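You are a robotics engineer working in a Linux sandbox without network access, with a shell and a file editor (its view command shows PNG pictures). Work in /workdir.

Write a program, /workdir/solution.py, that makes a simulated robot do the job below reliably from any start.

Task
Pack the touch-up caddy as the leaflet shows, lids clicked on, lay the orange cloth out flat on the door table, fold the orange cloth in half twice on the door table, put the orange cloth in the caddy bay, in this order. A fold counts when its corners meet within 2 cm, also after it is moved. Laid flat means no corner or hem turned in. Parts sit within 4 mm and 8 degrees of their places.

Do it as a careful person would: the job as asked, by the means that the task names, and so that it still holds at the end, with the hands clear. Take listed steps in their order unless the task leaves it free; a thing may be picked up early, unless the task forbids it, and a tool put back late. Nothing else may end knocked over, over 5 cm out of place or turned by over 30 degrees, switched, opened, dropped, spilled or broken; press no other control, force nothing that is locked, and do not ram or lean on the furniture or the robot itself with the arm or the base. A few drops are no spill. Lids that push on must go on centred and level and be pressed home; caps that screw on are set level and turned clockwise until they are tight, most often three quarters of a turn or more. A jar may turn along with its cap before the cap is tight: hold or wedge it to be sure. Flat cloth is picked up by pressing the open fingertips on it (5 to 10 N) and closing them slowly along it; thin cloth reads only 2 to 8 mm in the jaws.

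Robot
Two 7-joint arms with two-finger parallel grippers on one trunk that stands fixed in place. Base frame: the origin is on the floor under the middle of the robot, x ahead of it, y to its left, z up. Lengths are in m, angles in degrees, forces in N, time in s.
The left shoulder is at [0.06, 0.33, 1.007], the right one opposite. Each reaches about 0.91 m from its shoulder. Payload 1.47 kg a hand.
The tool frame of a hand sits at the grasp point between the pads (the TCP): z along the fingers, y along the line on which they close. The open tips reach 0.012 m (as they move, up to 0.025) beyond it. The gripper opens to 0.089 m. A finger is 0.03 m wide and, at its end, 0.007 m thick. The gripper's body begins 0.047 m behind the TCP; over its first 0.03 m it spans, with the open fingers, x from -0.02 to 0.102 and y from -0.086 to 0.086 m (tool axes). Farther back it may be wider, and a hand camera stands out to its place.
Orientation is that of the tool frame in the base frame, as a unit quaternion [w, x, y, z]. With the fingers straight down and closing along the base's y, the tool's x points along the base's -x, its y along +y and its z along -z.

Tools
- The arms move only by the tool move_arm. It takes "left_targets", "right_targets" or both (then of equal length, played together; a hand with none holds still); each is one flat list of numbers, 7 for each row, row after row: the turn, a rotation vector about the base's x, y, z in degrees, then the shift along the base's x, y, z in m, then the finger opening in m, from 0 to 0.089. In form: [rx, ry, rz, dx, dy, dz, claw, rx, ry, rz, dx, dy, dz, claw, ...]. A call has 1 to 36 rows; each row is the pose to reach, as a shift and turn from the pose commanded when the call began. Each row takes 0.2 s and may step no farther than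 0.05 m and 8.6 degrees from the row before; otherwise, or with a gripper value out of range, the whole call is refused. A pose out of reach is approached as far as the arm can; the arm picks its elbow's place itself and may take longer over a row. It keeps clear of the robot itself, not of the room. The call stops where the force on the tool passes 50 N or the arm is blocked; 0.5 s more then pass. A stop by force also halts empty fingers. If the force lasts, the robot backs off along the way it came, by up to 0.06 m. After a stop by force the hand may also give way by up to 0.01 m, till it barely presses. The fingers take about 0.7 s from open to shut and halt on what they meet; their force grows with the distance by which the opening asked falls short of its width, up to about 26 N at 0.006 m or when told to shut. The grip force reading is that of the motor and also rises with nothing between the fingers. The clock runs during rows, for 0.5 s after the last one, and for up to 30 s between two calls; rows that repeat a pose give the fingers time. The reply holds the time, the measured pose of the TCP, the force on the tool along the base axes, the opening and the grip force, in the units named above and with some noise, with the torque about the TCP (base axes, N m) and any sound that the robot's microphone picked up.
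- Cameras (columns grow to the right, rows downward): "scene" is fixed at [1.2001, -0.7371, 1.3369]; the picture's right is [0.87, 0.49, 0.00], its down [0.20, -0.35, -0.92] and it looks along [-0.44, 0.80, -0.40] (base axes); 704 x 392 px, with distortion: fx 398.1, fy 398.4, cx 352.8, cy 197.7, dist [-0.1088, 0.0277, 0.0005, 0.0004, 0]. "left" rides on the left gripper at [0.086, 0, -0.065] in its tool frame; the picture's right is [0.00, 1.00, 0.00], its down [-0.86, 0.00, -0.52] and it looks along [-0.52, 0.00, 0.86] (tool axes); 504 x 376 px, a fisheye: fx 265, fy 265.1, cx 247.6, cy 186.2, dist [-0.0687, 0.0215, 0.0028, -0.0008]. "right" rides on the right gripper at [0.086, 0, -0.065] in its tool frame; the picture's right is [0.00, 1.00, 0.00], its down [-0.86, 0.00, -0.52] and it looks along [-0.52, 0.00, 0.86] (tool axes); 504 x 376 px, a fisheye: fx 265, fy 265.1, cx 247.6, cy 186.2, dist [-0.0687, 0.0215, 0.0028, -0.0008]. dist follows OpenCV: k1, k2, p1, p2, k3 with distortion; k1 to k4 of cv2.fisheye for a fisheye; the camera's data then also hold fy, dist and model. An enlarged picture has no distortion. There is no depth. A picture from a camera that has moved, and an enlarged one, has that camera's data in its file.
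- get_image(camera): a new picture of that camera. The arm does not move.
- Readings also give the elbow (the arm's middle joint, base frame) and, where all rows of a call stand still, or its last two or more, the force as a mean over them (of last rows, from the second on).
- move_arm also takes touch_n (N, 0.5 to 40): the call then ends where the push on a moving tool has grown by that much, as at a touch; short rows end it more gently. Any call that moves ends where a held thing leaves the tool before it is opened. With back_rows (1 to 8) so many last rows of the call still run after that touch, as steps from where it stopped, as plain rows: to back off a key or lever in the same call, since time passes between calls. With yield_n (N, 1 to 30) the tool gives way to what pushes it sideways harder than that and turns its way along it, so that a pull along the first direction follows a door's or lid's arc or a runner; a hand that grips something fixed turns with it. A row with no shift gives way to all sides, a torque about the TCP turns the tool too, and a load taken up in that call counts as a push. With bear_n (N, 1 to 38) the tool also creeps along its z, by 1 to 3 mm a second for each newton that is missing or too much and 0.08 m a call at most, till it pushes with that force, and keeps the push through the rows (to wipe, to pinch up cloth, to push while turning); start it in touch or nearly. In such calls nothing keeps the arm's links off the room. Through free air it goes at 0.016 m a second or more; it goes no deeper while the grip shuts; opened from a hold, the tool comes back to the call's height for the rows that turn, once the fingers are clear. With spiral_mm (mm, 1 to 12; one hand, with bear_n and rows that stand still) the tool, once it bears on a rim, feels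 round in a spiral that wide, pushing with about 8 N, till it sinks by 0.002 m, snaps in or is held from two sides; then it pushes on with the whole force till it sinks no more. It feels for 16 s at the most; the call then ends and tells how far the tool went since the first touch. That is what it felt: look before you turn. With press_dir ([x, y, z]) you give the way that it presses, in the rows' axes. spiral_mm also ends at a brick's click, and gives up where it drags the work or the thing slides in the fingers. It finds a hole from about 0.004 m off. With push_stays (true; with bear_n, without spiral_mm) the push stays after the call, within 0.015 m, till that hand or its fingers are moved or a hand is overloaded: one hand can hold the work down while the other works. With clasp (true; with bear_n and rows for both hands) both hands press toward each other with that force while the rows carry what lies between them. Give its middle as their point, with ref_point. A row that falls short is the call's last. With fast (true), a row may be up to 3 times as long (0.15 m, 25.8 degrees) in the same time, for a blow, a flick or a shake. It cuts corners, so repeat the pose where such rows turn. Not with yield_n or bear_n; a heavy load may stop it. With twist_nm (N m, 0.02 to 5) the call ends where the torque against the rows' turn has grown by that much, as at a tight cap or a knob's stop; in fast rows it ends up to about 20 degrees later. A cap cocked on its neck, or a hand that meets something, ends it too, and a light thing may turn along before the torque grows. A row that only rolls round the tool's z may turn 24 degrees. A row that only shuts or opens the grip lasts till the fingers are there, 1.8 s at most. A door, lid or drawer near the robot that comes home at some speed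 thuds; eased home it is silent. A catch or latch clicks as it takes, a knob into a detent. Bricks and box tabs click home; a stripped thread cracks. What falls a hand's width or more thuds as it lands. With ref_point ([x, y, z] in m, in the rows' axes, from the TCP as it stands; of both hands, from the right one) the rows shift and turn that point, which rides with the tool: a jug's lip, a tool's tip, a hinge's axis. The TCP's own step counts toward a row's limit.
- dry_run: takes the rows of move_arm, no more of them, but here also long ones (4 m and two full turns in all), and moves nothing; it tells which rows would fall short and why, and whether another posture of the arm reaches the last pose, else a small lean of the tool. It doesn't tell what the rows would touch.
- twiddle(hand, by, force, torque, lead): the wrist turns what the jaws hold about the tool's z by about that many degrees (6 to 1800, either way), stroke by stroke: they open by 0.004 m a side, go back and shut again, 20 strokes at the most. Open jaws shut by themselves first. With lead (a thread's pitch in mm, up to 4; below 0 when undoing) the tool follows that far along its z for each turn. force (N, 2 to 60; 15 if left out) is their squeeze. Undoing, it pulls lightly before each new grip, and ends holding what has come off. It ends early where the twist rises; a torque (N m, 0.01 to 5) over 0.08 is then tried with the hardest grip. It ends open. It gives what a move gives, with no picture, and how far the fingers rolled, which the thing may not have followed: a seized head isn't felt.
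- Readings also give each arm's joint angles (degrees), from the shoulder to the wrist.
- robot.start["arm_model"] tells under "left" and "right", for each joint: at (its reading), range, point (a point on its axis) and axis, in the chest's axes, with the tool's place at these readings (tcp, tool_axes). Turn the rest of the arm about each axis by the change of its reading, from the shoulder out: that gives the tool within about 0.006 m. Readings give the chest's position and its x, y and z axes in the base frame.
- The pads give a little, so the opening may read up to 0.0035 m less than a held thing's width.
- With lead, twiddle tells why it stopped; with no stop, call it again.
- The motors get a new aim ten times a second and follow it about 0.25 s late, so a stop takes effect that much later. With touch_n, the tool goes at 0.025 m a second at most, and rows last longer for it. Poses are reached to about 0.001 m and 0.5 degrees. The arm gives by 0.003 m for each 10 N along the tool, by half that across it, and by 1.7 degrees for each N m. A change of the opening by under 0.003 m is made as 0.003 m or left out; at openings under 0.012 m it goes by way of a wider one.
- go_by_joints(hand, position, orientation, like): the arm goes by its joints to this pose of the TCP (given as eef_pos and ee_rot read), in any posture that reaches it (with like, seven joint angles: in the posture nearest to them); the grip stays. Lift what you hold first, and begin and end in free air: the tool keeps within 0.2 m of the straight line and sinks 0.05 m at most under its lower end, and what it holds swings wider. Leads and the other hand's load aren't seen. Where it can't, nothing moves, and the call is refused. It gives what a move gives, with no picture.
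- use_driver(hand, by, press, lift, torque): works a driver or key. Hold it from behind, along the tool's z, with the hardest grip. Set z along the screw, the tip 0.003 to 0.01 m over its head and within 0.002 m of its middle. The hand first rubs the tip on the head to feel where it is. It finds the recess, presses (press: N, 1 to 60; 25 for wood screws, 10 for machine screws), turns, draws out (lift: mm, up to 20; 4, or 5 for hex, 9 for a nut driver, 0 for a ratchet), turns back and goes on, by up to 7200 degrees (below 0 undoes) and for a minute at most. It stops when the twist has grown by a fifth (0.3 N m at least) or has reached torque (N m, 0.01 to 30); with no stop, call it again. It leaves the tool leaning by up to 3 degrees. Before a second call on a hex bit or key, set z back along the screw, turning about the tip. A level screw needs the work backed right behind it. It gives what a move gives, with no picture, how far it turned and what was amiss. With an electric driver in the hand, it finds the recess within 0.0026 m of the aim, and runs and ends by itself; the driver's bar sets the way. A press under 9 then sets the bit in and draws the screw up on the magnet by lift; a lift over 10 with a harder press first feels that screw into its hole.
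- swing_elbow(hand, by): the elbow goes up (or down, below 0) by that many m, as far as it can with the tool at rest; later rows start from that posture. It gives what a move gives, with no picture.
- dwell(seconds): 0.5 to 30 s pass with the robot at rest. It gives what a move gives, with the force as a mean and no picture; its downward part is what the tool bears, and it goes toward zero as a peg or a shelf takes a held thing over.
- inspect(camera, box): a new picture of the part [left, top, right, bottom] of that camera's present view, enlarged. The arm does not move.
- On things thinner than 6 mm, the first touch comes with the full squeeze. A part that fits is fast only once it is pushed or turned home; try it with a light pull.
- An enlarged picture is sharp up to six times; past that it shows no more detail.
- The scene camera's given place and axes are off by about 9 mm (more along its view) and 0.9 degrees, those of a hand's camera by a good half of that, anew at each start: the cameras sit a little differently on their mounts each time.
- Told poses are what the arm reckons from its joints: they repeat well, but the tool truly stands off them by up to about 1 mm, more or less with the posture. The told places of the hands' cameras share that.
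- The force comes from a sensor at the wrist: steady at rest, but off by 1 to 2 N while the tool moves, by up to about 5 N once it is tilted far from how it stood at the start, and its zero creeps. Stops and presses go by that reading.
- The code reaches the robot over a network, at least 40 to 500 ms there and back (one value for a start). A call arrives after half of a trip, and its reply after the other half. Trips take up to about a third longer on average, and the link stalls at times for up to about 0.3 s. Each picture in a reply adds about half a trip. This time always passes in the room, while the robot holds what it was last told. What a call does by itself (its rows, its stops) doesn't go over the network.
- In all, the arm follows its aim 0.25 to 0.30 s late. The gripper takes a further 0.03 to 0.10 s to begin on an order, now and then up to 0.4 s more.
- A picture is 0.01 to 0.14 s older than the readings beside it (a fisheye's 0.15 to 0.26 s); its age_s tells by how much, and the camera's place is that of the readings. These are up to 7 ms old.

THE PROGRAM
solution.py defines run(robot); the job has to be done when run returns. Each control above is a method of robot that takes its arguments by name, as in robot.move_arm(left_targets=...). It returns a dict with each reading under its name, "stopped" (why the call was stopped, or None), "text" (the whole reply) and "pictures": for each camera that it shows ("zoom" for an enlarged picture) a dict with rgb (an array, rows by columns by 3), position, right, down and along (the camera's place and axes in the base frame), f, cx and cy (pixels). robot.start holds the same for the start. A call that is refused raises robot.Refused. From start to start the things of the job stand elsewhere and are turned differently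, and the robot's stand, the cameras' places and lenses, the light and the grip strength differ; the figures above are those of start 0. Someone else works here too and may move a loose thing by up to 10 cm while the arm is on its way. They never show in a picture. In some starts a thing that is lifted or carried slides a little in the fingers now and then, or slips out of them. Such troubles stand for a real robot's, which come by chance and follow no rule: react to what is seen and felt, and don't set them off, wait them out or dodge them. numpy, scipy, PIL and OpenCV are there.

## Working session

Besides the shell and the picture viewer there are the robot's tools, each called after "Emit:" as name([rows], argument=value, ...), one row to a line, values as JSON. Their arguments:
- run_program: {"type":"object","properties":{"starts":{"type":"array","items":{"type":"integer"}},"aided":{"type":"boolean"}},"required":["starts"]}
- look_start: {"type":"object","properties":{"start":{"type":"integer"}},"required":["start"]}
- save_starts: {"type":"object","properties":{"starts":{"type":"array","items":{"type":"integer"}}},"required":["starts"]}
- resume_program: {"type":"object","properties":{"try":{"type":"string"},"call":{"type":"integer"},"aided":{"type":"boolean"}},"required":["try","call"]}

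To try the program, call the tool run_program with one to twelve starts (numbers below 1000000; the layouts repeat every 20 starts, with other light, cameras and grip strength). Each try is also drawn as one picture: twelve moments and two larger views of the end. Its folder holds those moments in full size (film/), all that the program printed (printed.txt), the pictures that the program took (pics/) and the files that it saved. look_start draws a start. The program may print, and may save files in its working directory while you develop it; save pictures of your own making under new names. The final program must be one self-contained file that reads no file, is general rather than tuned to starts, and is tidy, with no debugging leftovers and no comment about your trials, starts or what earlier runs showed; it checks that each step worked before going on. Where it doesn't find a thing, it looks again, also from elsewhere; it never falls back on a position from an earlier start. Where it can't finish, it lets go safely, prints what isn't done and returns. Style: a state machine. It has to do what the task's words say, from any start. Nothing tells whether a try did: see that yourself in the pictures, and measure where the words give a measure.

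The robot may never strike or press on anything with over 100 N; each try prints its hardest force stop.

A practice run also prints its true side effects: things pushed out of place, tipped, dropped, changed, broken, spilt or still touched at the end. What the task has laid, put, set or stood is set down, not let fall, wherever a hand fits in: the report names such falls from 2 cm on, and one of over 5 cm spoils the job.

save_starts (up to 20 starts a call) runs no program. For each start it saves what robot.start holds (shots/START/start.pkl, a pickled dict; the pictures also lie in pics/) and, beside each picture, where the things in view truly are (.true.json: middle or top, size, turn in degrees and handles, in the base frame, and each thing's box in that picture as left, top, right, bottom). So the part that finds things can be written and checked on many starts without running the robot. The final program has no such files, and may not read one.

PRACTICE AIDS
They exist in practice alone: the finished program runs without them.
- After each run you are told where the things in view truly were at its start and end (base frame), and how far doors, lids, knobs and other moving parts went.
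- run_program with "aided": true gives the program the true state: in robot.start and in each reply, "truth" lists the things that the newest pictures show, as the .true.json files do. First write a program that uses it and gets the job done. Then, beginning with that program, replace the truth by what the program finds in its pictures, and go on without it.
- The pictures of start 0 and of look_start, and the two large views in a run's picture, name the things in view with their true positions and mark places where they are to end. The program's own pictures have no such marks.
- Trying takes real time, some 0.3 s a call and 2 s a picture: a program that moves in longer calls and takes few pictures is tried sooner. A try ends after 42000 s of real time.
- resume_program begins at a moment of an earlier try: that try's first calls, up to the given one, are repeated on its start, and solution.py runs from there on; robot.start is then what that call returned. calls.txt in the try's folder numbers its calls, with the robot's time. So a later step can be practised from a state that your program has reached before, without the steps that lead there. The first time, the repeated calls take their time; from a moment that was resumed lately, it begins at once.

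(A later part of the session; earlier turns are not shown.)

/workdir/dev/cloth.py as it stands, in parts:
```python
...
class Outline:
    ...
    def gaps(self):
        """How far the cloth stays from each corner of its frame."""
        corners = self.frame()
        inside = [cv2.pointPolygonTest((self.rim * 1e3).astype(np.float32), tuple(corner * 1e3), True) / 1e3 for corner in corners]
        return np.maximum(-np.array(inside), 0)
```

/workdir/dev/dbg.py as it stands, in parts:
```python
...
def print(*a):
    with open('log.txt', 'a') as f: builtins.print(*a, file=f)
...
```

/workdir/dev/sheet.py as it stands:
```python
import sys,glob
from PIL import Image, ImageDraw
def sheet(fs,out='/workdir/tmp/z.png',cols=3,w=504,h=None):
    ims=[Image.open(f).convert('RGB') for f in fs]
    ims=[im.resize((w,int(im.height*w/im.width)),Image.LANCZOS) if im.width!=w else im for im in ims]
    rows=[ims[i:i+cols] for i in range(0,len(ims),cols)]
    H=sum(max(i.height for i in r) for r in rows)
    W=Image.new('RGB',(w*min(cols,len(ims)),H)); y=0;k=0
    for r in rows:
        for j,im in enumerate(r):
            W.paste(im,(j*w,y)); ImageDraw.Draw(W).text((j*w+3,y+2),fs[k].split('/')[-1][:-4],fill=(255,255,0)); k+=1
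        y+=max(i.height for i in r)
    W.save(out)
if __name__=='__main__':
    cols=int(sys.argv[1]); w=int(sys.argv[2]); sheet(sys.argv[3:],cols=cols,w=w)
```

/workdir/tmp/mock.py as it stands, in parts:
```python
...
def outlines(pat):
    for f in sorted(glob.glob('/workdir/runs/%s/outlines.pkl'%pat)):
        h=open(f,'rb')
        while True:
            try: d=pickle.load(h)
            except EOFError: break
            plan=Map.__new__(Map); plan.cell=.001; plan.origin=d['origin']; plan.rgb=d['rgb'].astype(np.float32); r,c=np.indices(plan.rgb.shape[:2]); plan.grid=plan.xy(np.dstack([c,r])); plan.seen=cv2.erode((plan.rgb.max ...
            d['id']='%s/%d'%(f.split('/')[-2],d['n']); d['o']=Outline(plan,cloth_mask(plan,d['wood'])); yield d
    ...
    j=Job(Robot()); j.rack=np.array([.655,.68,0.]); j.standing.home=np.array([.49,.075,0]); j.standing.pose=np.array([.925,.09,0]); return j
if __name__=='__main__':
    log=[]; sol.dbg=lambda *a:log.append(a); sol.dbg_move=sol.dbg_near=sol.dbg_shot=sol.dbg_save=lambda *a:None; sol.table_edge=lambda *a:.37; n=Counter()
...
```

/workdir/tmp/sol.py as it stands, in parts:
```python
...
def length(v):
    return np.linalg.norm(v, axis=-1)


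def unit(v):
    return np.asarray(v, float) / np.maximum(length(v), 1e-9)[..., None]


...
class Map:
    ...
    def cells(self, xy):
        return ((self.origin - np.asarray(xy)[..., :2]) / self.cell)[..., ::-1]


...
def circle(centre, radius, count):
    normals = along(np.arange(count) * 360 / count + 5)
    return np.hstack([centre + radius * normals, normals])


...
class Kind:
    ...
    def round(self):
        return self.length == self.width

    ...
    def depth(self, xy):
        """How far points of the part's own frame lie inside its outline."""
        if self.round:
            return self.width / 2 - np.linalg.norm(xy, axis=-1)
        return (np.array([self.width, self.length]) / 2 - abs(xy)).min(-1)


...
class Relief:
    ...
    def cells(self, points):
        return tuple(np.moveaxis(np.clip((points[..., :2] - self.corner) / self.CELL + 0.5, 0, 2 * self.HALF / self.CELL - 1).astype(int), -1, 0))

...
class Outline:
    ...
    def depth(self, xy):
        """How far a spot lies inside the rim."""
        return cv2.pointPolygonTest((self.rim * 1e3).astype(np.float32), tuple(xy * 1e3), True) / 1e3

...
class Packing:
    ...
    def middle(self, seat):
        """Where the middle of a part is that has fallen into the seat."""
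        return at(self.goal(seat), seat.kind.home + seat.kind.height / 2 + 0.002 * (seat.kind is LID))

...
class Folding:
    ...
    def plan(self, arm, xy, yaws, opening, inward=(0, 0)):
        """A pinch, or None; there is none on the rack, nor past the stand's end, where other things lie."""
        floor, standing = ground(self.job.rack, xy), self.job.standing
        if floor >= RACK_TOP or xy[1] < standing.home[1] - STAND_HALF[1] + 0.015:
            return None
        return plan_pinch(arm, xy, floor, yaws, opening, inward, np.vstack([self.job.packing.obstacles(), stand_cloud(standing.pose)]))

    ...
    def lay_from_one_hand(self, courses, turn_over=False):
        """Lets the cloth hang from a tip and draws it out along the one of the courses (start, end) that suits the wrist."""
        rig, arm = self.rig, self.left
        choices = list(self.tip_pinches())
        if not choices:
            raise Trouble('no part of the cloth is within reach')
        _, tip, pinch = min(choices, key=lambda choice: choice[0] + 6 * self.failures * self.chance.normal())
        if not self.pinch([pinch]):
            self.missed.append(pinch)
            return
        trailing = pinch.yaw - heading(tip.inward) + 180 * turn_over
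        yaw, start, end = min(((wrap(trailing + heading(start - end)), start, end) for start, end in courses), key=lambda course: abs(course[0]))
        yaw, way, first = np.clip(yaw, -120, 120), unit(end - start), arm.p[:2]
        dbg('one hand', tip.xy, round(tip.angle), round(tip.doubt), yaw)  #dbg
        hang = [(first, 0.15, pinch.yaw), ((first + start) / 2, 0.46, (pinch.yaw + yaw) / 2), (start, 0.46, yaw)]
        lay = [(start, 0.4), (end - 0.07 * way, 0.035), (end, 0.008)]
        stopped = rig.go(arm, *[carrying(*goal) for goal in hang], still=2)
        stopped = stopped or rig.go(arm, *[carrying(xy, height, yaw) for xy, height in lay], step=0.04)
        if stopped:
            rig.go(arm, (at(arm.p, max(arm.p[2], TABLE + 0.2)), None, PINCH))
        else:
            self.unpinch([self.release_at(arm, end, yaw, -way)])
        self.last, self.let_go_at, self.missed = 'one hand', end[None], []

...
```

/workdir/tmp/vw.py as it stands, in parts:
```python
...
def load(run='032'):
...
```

```bash
cd /workdir/tmp; cat > cc.py <<'E'
from mock import *
import re
def prev_action(id):
    run,n=id.split('/'); last=None
    for l in open(f'/workdir/runs/{run}/log.txt'):
        if l.startswith('taut'): p=l.split(); last=p[1][:3]+p[2][0]
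        elif l.startswith('stroke'): last='stroke'
        elif l.startswith('one hand'): last='1h'
        elif l.startswith('SEE'):
            if l.split()[1]==n: return last
            last=None
def crops(d,half=35,z=2):
    o=d['o']; c=o.corners; order=sorted(range(4),key=lambda i:(-(c[i][0]>o.middle[0])*1,-(c[i][1]>o.middle[1])*1)); ims=[]
    rgb=np.pad(o.plan.rgb,((60,60),(60,60),(0,0)))
    for i in order:
        mid=c[i]+0.018*unit(o.middle-c[i]); u,v=(o.plan.cells(mid)+60).astype(int)
        im=rgb[v-half:v+half,u-half:u+half][...,::-1]; im=np.clip((im/np.median(o.plan.rgb[...,0]))**1.6*215,0,255).astype(np.uint8); im=cv2.resize(im,None,fx=z,fy=z,interpolation=cv2.INTER_CUBIC)
        k=length(d['C'][:,:2]-c[i]).argmin(); q=((o.plan.cells(d['C'][k])+60-(u-half,v-half))*z).astype(int); cv2.circle(im,tuple(q.tolist()),2,(255,0,0),-1)
        cv2.putText(im,'g%d d%d z%d'%(o.gaps[i]*1e3,o.depth(d['C'][k,:2])*1e3,round(d['C'][k,2]*1e3-880)),(30,half*z),0,.4,(255,255,255)); ims.append(im)
    im=np.vstack([np.hstack(ims[:2]),np.hstack(ims[2:])]); cv2.putText(im,d['id'].replace('_start','.')+' '+str(d['act']),(60,half*z*2+4),0,.45,(0,255,255)); return np.pad(im,((3,3),(3,3),(0,0)))
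def sheet(ims,cols):
    ims=ims+[np.zeros_like(ims[0])]*(-len(ims)%cols); cv2.imwrite('z.png',np.vstack([np.hstack(ims[i:i+cols]) for i in range(0,len(ims),cols)]))
if __name__=='__main__':
    D=[]
    for d in outlines('033_*'):
        d['act']=prev_action(d['id'])
        if d['o'].share>0.94 and d['act'] and d['act'][:3] in('squ','hem'): D.append(d)
    print(len(D)); pickle.dump([crops(d) for d in D],open('cc.pkl','wb'))
    sheet([crops(d) for d in D[:24]],6)
E
python cc.py
```

```text
59Traceback (most recent call last):
  File "/workdir/tmp/cc.py", line 28, in <module>
    print(len(D)); pickle.dump([crops(d) for d in D],open('cc.pkl','wb'))
                                ~~~~~^^^
  File "/workdir/tmp/cc.py", line 13, in crops
    o=d['o']; c=o.corners; order=sorted(range(4),key=lambda i:(-(c[i][0]>o.middle[0])*1,-(c[i][1]>o.middle[1])*1)); ims=[]
                                 ~~~~~~^^^^^^^^^^^^^^^^^^^^^^^^^^^^^^^^^^^^^^^^^^^^^^^^^^^^^^^^^^^^^^^^^^^^^^^^^^^
  File "/workdir/tmp/cc.py", line 13, in <lambda>
    o=d['o']; c=o.corners; order=sorted(range(4),key=lambda i:(-(c[i][0]>o.middle[0])*1,-(c[i][1]>o.middle[1])*1)); ims=[]
                                                               ^^^^^^^^^^^^^^^^^^^^^^
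TypeError: The numpy boolean negative, the `-` operator, is not supported, use the `~` operator or the logical_not function instead.
```

View /workdir/tmp/z.png

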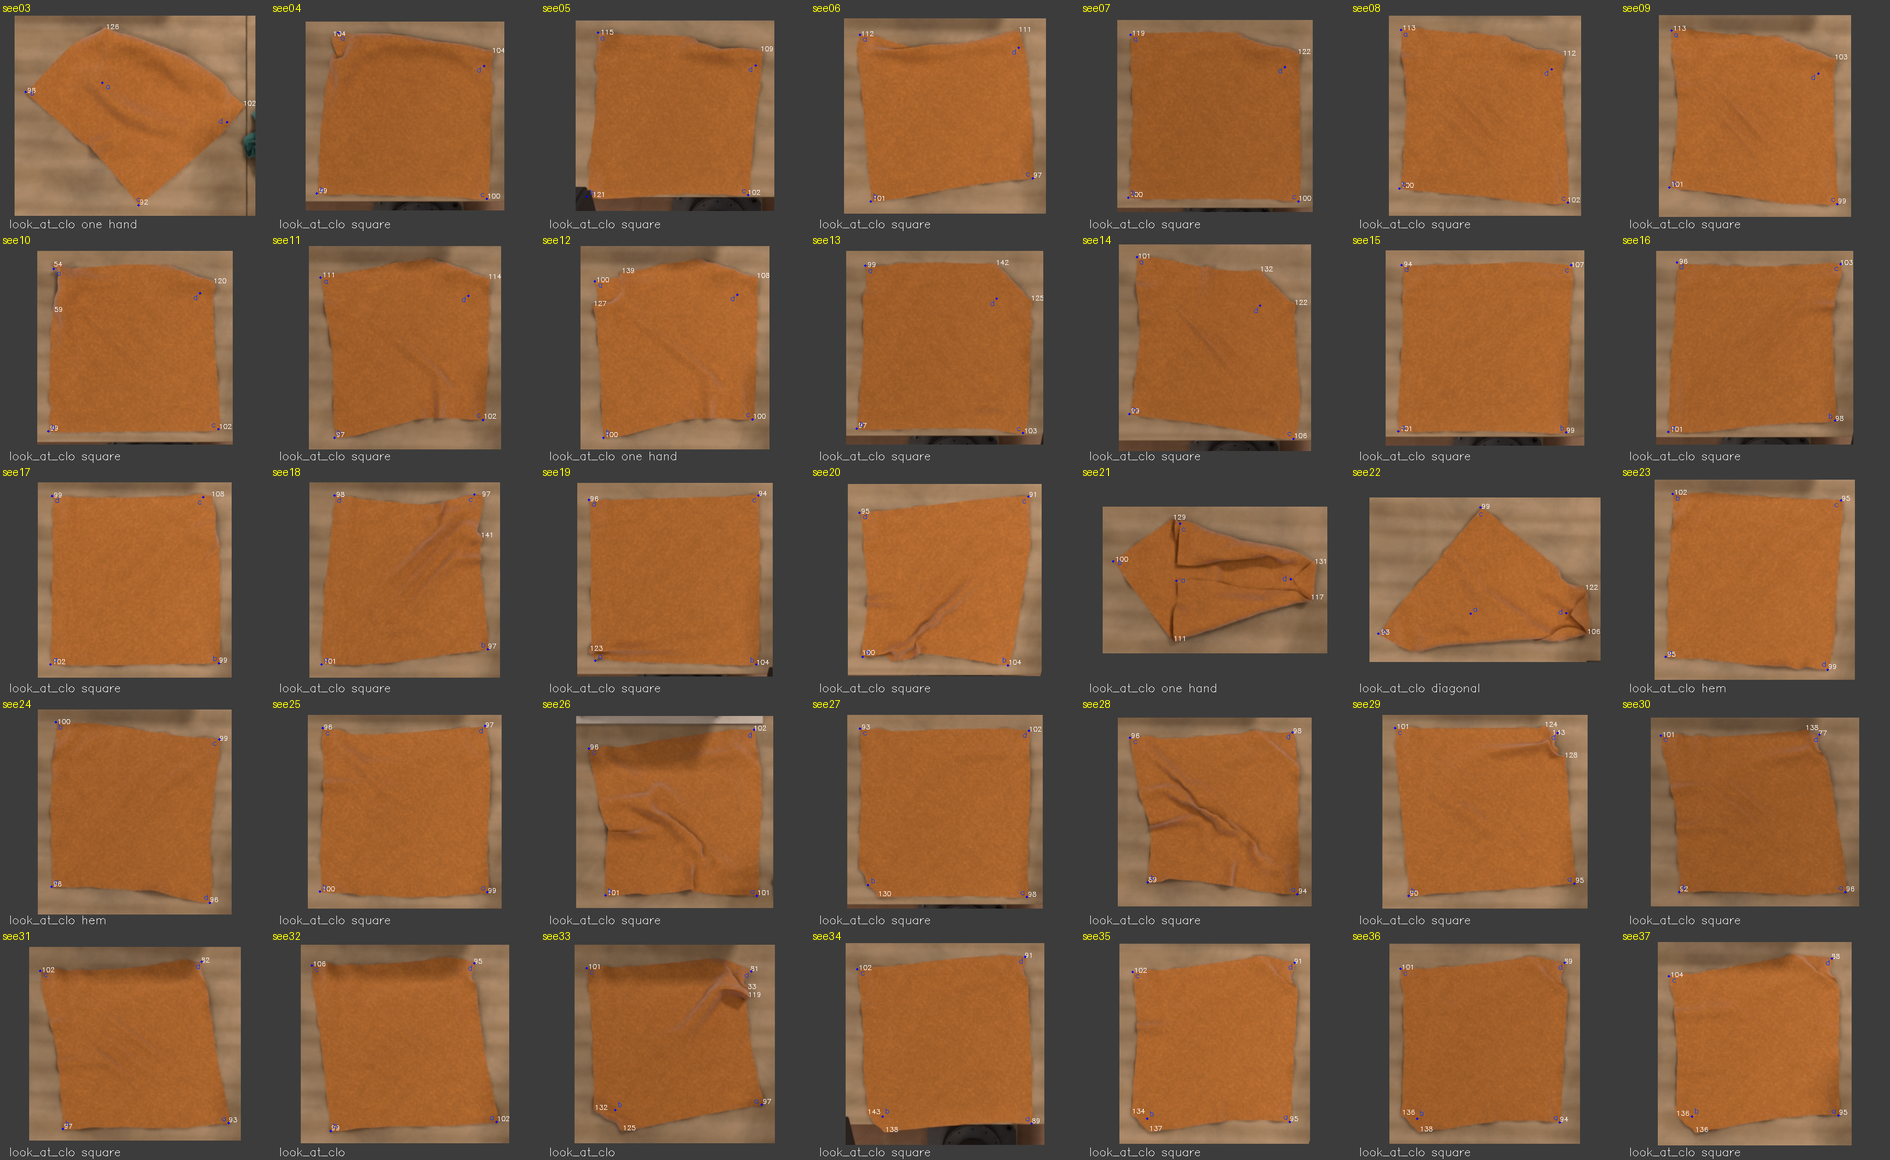

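```bash
cd /workdir/tmp; sed -i 's/(-(c\[i\]\[0\]>o.middle\[0\])\*1,-(c\[i\]\[1\]>o.middle\[1\])\*1)/(c[i][0]<o.middle[0],c[i][1]<o.middle[1])/' cc.py; python cc.py
```

```text
59
```

View /workdir/tmp/z.png

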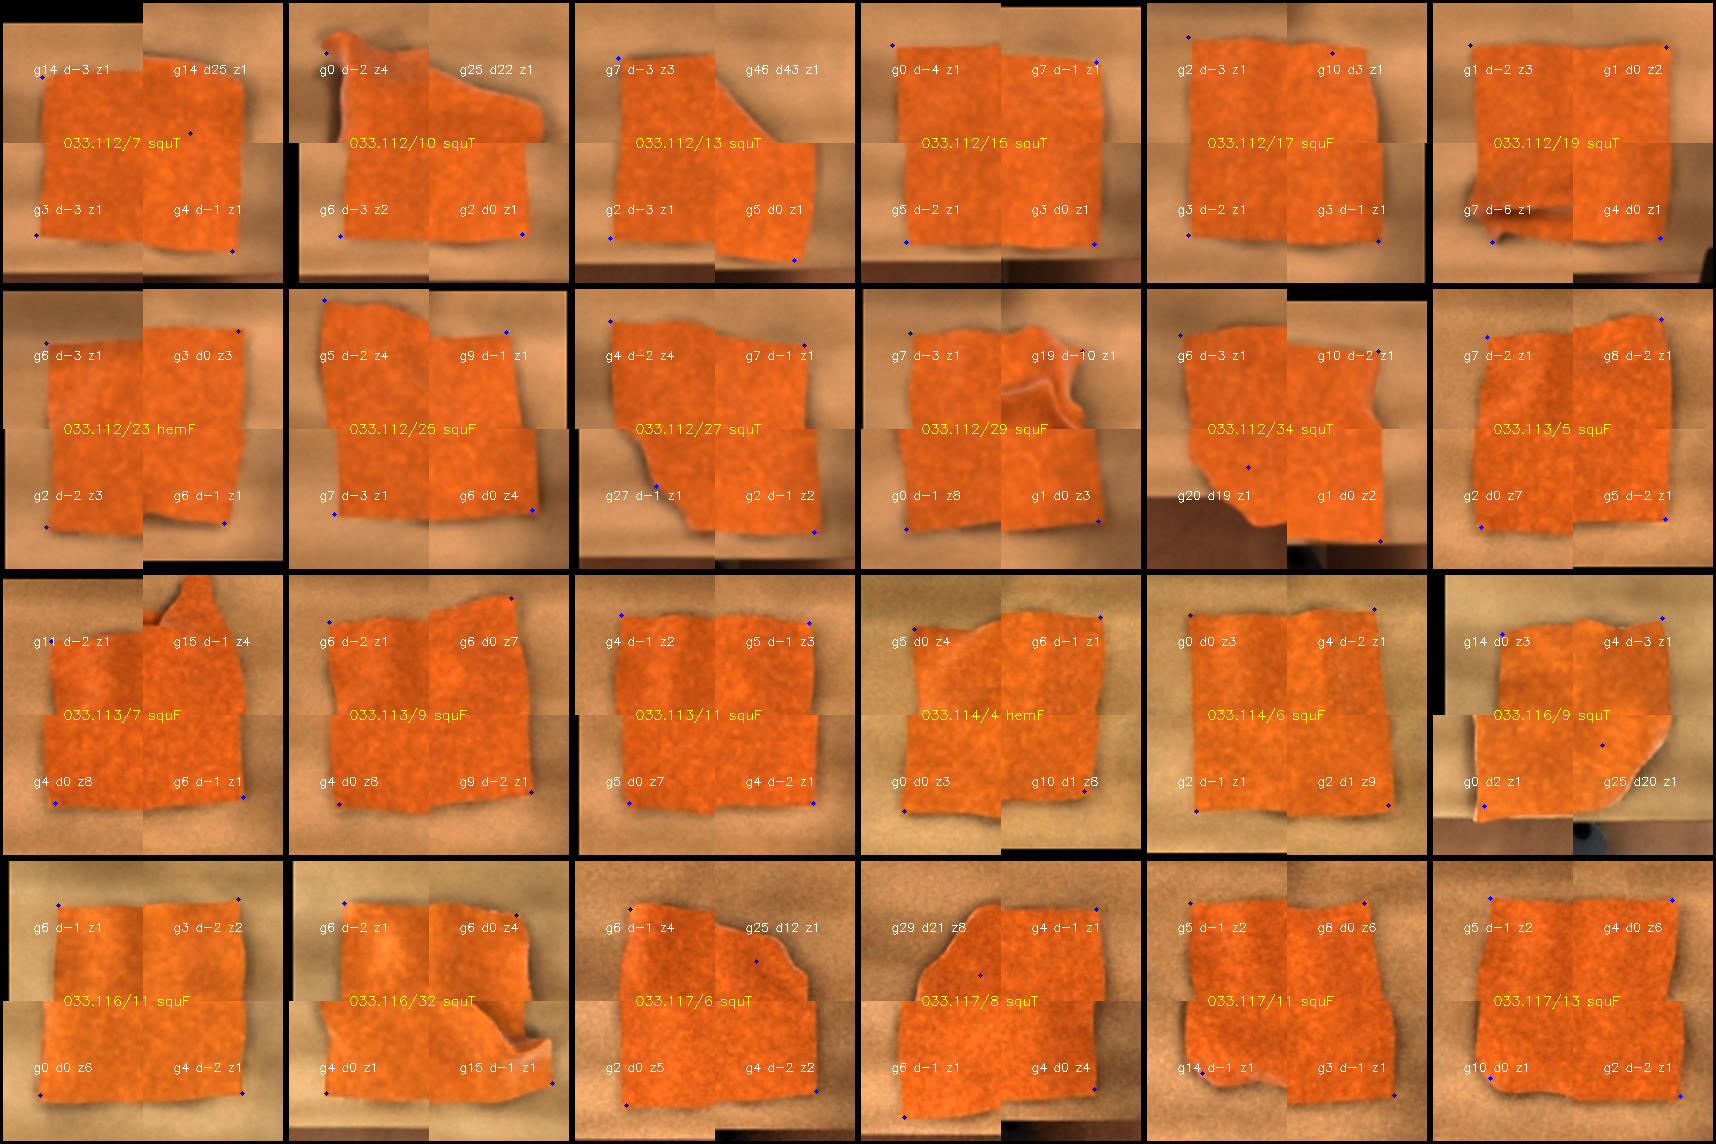

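```bash
cd /workdir/tmp; python -c "
from cc import *
I=pickle.load(open('cc.pkl','rb')); sheet(I[24:],7)"
```

```text
(no output)
```

View /workdir/tmp/z.png

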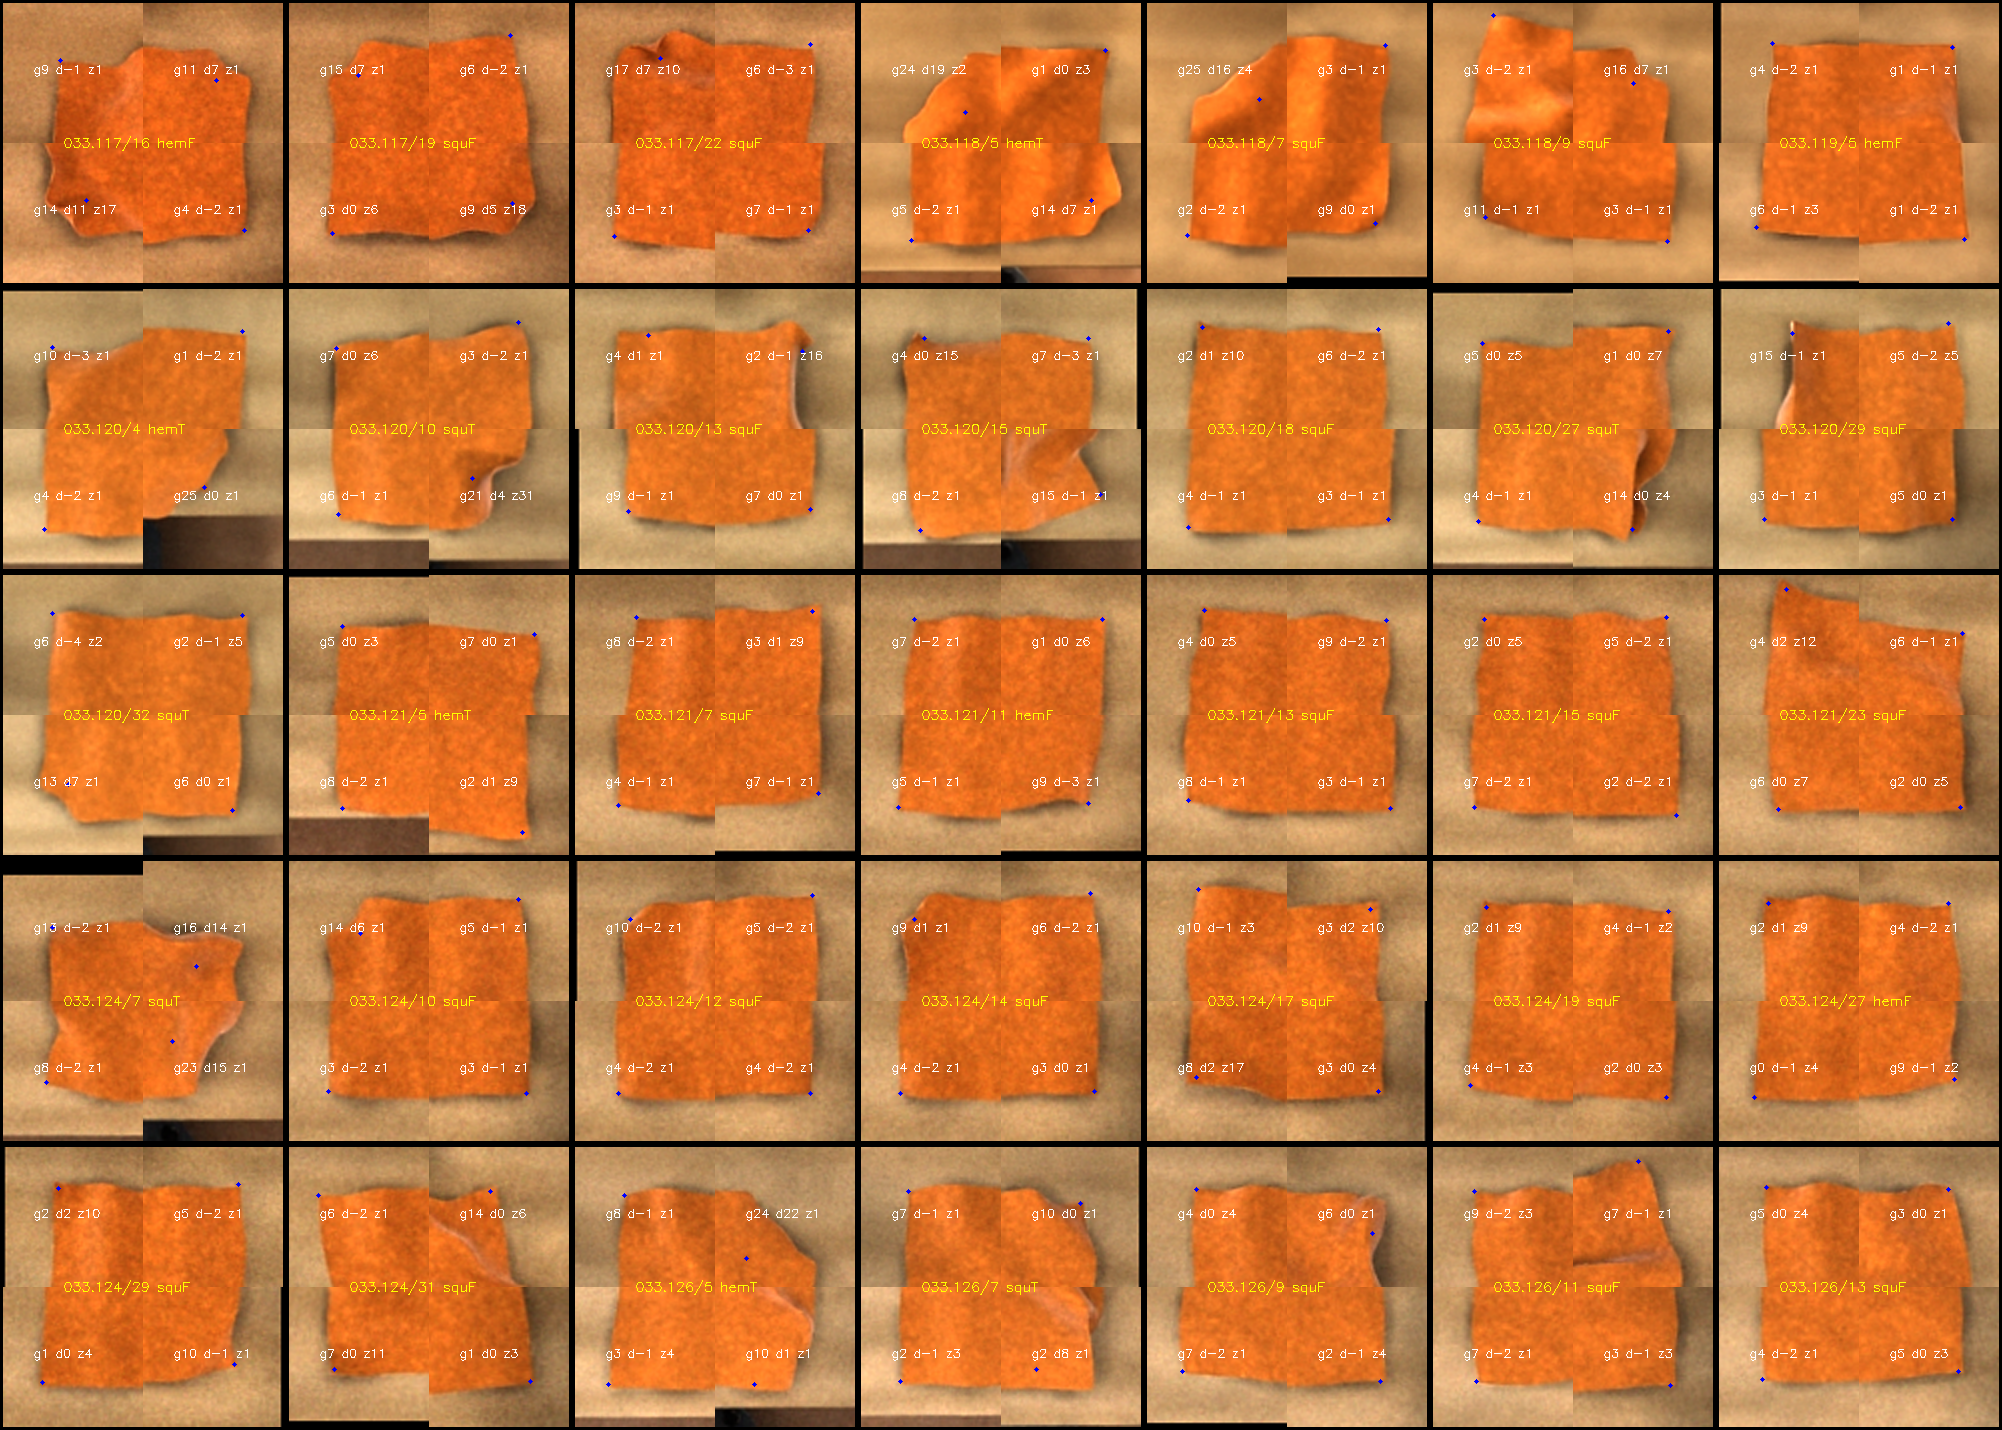

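```bash
cd /workdir; for s in 118 121; do echo == $s; grep -E '^(SEE|stroke|  !move|  elbow|  ->)' runs/033_start$s/log.txt | tail -5 | cut -c1-330; tail -14 runs/033_start$s/joints.txt | cut -c1-260; done; python dev/sheet.py 5 380 runs/033_start117/see2[23].png runs/033_start120/see0[45].png runs/033_start121/see09.png runs/033_start121/see10.png runs/033_start121/see23.png runs/033_start118/see09.png
```

```text
== 118
  !move 846.9 {'left': array([ -11., -173.,   -9.]), 'right': array([10.,  7., 11.])} ['row 3 (right hand): the force on the tool passed its limit at 62 N (the readings are from after the stop); the commanded pose is now the measured one']
  elbow left [26.7, -20.5, -46.7, 89.0, -5.7, 80.5, -21.6]
  -> [-24.3, -12.0, -10.4, 88.7, 12.8, 81.4, -34.5]
  elbow left [-7.6, 8.4, 64.0, 69.5, -28.8, 90.9, 50.8]
  -> [58.1, 3.9, -10.9, 70.5, -18.4, 87.6, 45.3]
816.4 lay_from_both_hands ('l', array([0.714, 0.218, 0.912]), [18, 30, -10, 90, 4, 46, 8]) ('r', array([0.714, 0.009, 0.912]), [22, 51, 14, 56, -21, 63, 38]) 
820.3 lay_from_both_hands ('l', array([0.717, 0.242, 0.924]), [15, 34, -10, 79, 5, 59, 5]) ('r', array([ 0.715, -0.015,  0.924]), [19, 47, 15, 61, -20, 62, 36]) 
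821.9 lay_from_both_hands ('l', array([0.717, 0.241, 1.011]), [14, 33, -10, 67, 4, 72, 6]) ('r', array([ 0.714, -0.015,  1.01 ]), [22, 48, 14, 44, -18, 77, 32]) 
825.8 look_at_cloth ('l', array([0.471, 0.114, 1.263]), [31, -13, 3, 90, -14, 82, 34]) ('r', array([ 0.421, -0.288,  1.171]), [4, -44, 3, 131, -2, 63, 7]) 
830.0 stroke_corners ('r', array([ 0.715, -0.019,  0.934]), [19, 45, 13, 62, -16, 60, -10]) ('l', array([0.508, 0.206, 0.935]), [20, 1, -5, 121, 0, 58, 58]) 
833.5 stroke_corners ('r', array([ 0.764, -0.073,  0.928]), [15, 53, 13, 49, -14, 65, -17]) ('l', array([0.509, 0.206, 0.934]), [20, 1, -4, 121, 0, 57, 58]) 
834.7 stroke_corners ('l', array([0.508, 0.206, 1.01 ]), [20, -2, -4, 112, 0, 70, 58]) ('r', array([ 0.763, -0.073,  1.01 ]), [16, 52, 13, 39, -14, 73, -18]) 
836.8 stroke_corners ('l', array([0.463, 0.269, 0.93 ]), [17, -5, -6, 128, -6, 63, 54]) ('r', array([0.661, 0.031, 0.939]), [24, 50, 14, 50, -11, 77, -5]) 
840.7 stroke_corners ('l', array([0.42 , 0.319, 0.932]), [18, -16, -13, 138, -9, 62, 50]) ('r', array([0.648, 0.049, 0.934]), [25, 50, 15, 50, -9, 77, -4]) 
842.0 stroke_corners ('l', array([0.42 , 0.318, 1.008]), [18, -19, -11, 128, -9, 76, 49]) ('r', array([0.647, 0.048, 1.008]), [26, 49, 15, 41, -9, 84, -5]) 
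845.1 look_at_cloth ('l', array([0.459, 0.1  , 1.254]), [30, -13, 6, 90, -13, 82, 34]) ('r', array([ 0.432, -0.289,  1.18 ]), [4, -42, 4, 129, -2, 62, 8]) 
846.9 look_at_cloth ('l', array([0.46 , 0.14 , 1.255]), [31, -17, 1, 95, -12, 81, 28]) ('r', array([ 0.43 , -0.28 ,  1.181]), [4, -42, 4, 130, -1, 62, 9]) ['row 3 (right hand): the force on the tool passed its limit at 62 N (the readings are from after the sto
850.4 look_at_cloth ('l', array([0.469, 0.56 , 1.264]), [27, -20, -47, 89, -6, 80, -22]) ('r', array([ 0.419, -0.287,  1.172]), [4, -44, 3, 131, -2, 63, 8]) 
856.8 look_at_cloth ('l', array([ 0.471, -0.007,  1.264]), [-8, 8, 64, 70, -29, 91, 51]) ('r', array([ 0.42 , -0.287,  1.17 ]), [4, -44, 3, 132, -2, 62, 8]) 
== 121
  !move 928.3 {'right': array([-3.,  2., -6.]), 'left': array([ 1., -1., -0.])} []
  elbow left [34.1, -22.8, -51.3, 88.3, -9.5, 80.7, -19.5]
  -> [-23.8, -11.6, -11.1, 88.4, 12.7, 81.0, -34.8]
  elbow left [-8.4, 7.1, 63.3, 70.5, -27.2, 90.0, 50.0]
  -> [60.3, 3.6, -13.2, 71.0, -18.3, 87.5, 45.3]
902.0 lay_from_both_hands ('l', array([0.752, 0.012, 0.938]), [19, 48, 2, 59, 21, 54, -51]) ('r', array([0.559, 0.019, 0.934]), [-99, -52, 107, 81, 50, 82, 101]) 
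905.4 lay_from_both_hands ('l', array([0.451, 0.212, 1.241]), [28, -4, -11, 75, -1, 108, 17]) ('r', array([0.448, 0.018, 1.24 ]), [-107, -30, 114, 42, 33, 116, 28]) 
907.2 lay_from_both_hands ('l', array([0.45 , 0.231, 1.24 ]), [27, -5, -12, 77, -1, 108, 15]) ('r', array([ 0.449, -0.002,  1.24 ]), [-100, -26, 110, 50, 29, 113, 26]) ['row 2 (left hand): TOUCH']
912.3 lay_from_both_hands ('l', array([0.714, 0.229, 0.912]), [22, 30, -15, 90, 7, 45, 5]) ('r', array([0.713, 0.   , 0.912]), [7, 56, 46, 56, -48, 70, 47]) 
915.2 lay_from_both_hands ('l', array([0.716, 0.254, 0.923]), [17, 34, -14, 80, 8, 59, 3]) ('r', array([ 0.715, -0.024,  0.924]), [4, 56, 48, 55, -47, 73, 44]) 
917.0 lay_from_both_hands ('l', array([0.716, 0.254, 1.011]), [16, 33, -14, 68, 7, 72, 3]) ('r', array([ 0.715, -0.024,  1.01 ]), [10, 55, 47, 39, -44, 84, 38]) 
920.7 look_at_cloth ('l', array([0.471, 0.115, 1.264]), [35, -13, 0, 90, -15, 82, 34]) ('r', array([ 0.42 , -0.285,  1.171]), [-30, -50, 23, 130, 24, 67, -14]) 
925.1 stroke_corners ('r', array([ 0.716, -0.027,  0.934]), [10, 46, 26, 64, -26, 61, -8]) ('l', array([0.499, 0.19 , 0.935]), [24, 0, -7, 122, 0, 58, 63]) 
928.3 stroke_corners ('r', array([ 0.767, -0.078,  0.926]), [9, 56, 25, 47, -24, 67, -17]) ('l', array([0.5  , 0.189, 0.934]), [24, 0, -6, 122, 0, 57, 64]) 
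929.4 stroke_corners ('l', array([0.498, 0.189, 1.011]), [24, -4, -6, 114, 0, 69, 64]) ('r', array([ 0.767, -0.078,  1.01 ]), [11, 52, 25, 41, -23, 72, -19]) 
932.4 look_at_cloth ('l', array([0.472, 0.116, 1.264]), [36, -13, -1, 90, -15, 82, 34]) ('r', array([ 0.422, -0.288,  1.172]), [-15, -46, 15, 131, 13, 64, -5]) 
935.0 look_at_cloth ('l', array([0.471, 0.315, 1.264]), [31, -27, -18, 101, -14, 80, 13]) ('r', array([ 0.42 , -0.285,  1.17 ]), [-15, -46, 15, 131, 13, 64, -4]) 
937.1 look_at_cloth ('l', array([0.471, 0.565, 1.264]), [34, -23, -51, 88, -10, 81, -20]) ('r', array([ 0.419, -0.285,  1.17 ]), [-15, -46, 15, 131, 13, 64, -4]) 
942.5 look_at_cloth ('l', array([ 0.47 , -0.005,  1.264]), [-8, 7, 63, 70, -27, 90, 50]) ('r', array([ 0.421, -0.285,  1.17 ]), [-15, -46, 15, 131, 13, 64, -4]) 
```

View /workdir/tmp/z.png

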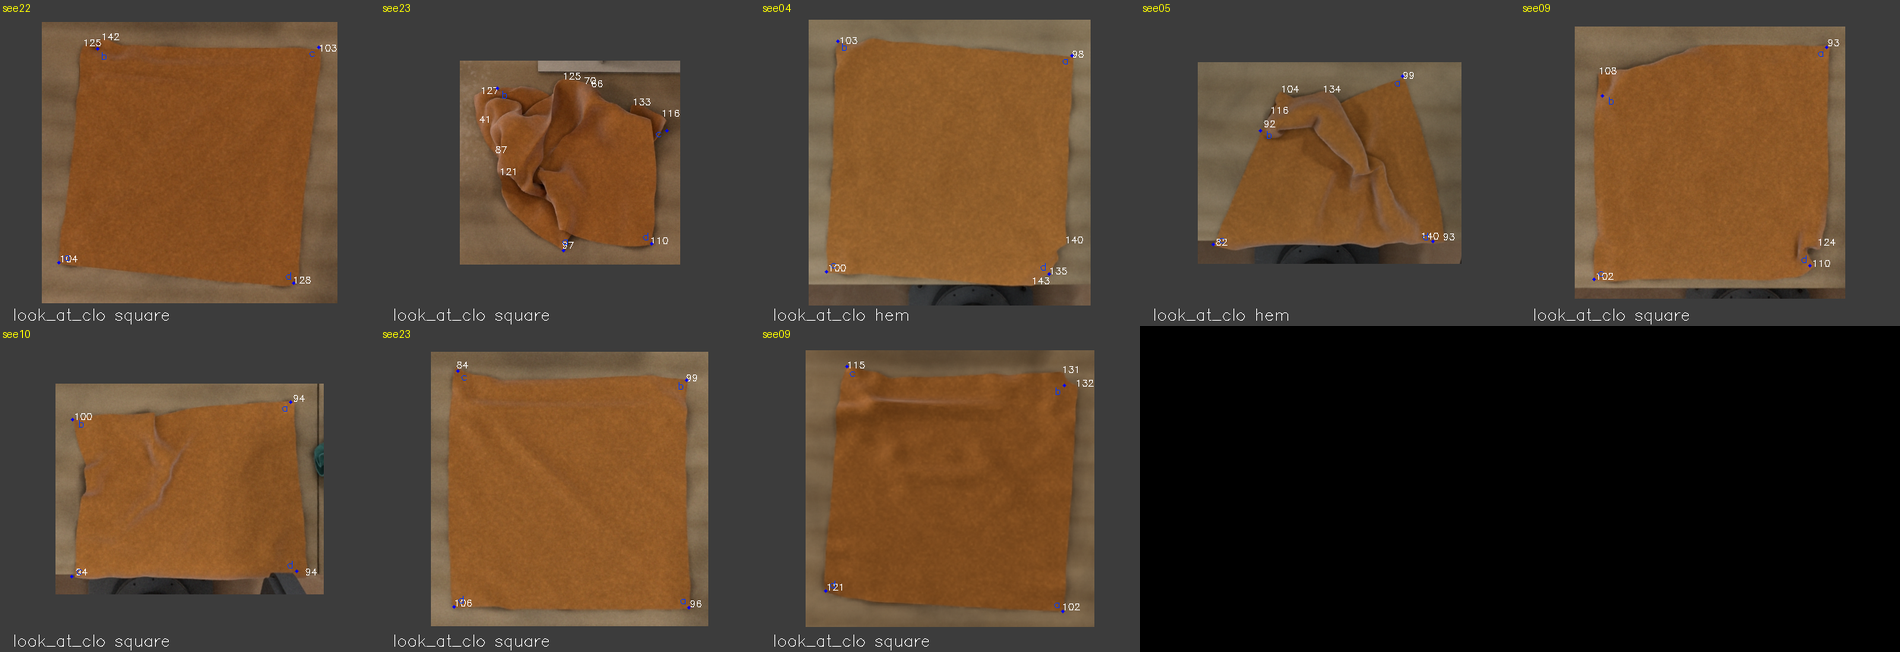

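```bash
cd /workdir; R=runs/033_start; python dev/sheet.py 6 320 ${R}124/see19.png ${R}124/see2[01].png ${R}126/see1[345].png ${R}116/see1[123].png ${R}113/see1[123].png ${R}114/see0[678].png ${R}119/see0[567].png; grep -h -E 'SEE (19|21) ' ${R}124/log.txt; grep -h -E 'SEE (13|15) ' ${R}126/log.txt;  grep -h -E 'SEE (11|13|19|25) ' ${R}113/log.txt; grep -h -E 'SEE (6|8|14|20) ' ${R}114/log.txt; grep -h -E 'SEE (5|7|13|19) ' ${R}119/log.txt; grep -h 'out of reach' ${R}1{16,24}/log.txt | cut -c1-400
```

```text
SEE 19 look_at_cloth square t 960.2 share 1.015 sides [309. 313. 312. 310.] gaps [3. 4. 3. 5.] 0.97 d [308. 442. 310. 305. 432. 312.] z [2. 9. 3. 3.]
SEE 21 check_first_fold None t 995.1 share 0.525 sides [330. 158. 316. 155.] gaps [ 6.  6.  7. 18.] 0.5 d [313. 326.  16.  23. 298. 312.] z [1. 1. 5. 7.]
SEE 13 look_at_cloth square t 1126.7 share 0.992 sides [314. 312. 300. 305.] gaps [4. 5. 4. 5.] 0.96 d [301. 433. 297. 314. 434. 315.] z [1. 4. 1. 3.]
SEE 15 check_first_fold None t 1155.6 share 0.520 sides [158. 305. 157. 329.] gaps [ 2.  4.  7. 18.] 0.51 d [310. 298.  34.  14. 326. 315.] z [9. 1. 7. 4.]
SEE 11 look_at_cloth square t 1089.2 share 1.022 sides [312. 313. 314. 314.] gaps [5. 6. 5. 6.] 0.99 d [308. 439. 312. 307. 437. 312.] z [7. 1. 3. 2.]
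SEE 13 check_first_fold None t 1116.9 share 0.525 sides [156. 320. 157. 325.] gaps [ 2. 11. 10.  4.] 0.52 d [310. 320.  11.  10. 306. 316.] z [8. 3. 1. 1.]
SEE 19 check_second_fold None t 1149.5 share 0.268 sides [162. 161. 157. 161.] gaps [0. 2. 5. 9.] 0.26 d [19. 10.  8. 11. 23. 17.] z [2. 1. 5. 1.]
SEE 25 check_bay None t 1175.4 share 0.253 sides [156. 156. 154. 154.] gaps [2. 3. 3. 1.] 0.26 d [11.  9. 11.  5. 17. 16.] z [2. 1. 5. 1.]
SEE 6 look_at_cloth square t 561.2 share 1.018 sides [314. 312. 308. 313.] gaps [3. 3. 4. 1.] 1.0 d [310. 444. 310. 316. 439. 312.] z [1. 3. 1. 9.]
SEE 8 check_first_fold None t 595.1 share 0.524 sides [320. 157. 315. 159.] gaps [5. 2. 2. 4.] 0.5 d [317. 319.  11.   3. 310. 312.] z [1. 1. 3. 9.]
SEE 14 check_second_fold None t 636.0 share 0.266 sides [161. 161. 156. 158.] gaps [6. 2. 5. 5.] 0.27 d [ 5.  6. 16.  1. 12. 11.] z [4. 1. 1. 1.]
SEE 20 check_bay None t 669.9 share 0.256 sides [158. 153. 158. 155.] gaps [2. 6. 4. 6.] 0.26 d [ 5.  7. 11.  3.  8.  5.] z [9. 6. 6. 7.]
SEE 5 look_at_cloth hem t 558.0 share 0.992 sides [313. 308. 301. 310.] gaps [6. 1. 2. 5.] 0.96 d [309. 437. 305. 316. 433. 301.] z [1. 3. 1. 1.]
SEE 7 check_first_fold None t 588.0 share 0.511 sides [154. 309. 156. 317.] gaps [2. 2. 6. 5.] 0.49 d [  5. 315. 315. 316. 316.   2.] z [1. 5. 1. 1.]
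SEE 13 check_second_fold None t 626.2 share 0.261 sides [156. 163. 159. 153.] gaps [2. 4. 5. 1.] 0.26 d [ 2. 13. 16. 12. 14.  9.] z [ 1.  3.  1. 10.]
SEE 19 check_bay None t 656.3 share 0.259 sides [156. 155. 158. 158.] gaps [1. 2. 4. 4.] 0.26 d [ 8. 16.  6. 14.  6. 10.] z [6. 6. 6. 7.]
  !move 745.8 {'left': array([ 0.,  0., 70.]), 'right': array([ -0., -12.,  73.])} ['right hand out of reach, approached as far as the arm can: row 18 (row 18: the arm would meet the other arm; short by 0.011 m and 3.0 degrees)']
  !move 589.0 {'left': array([-6., -5., 79.]), 'right': array([  1., -34.,  81.])} ['right hand out of reach, approached as far as the arm can: row 15 (row 15: the arm would meet the other arm; short by 0.016 m and 4.0 degrees)']
  !move 605.3 {'left': array([-6., -5., 78.]), 'right': array([  1., -34.,  79.])} ['right hand out of reach, approached as far as the arm can: row 15 (row 15: the arm would meet the other arm; short by 0.016 m and 4.0 degrees)']
```

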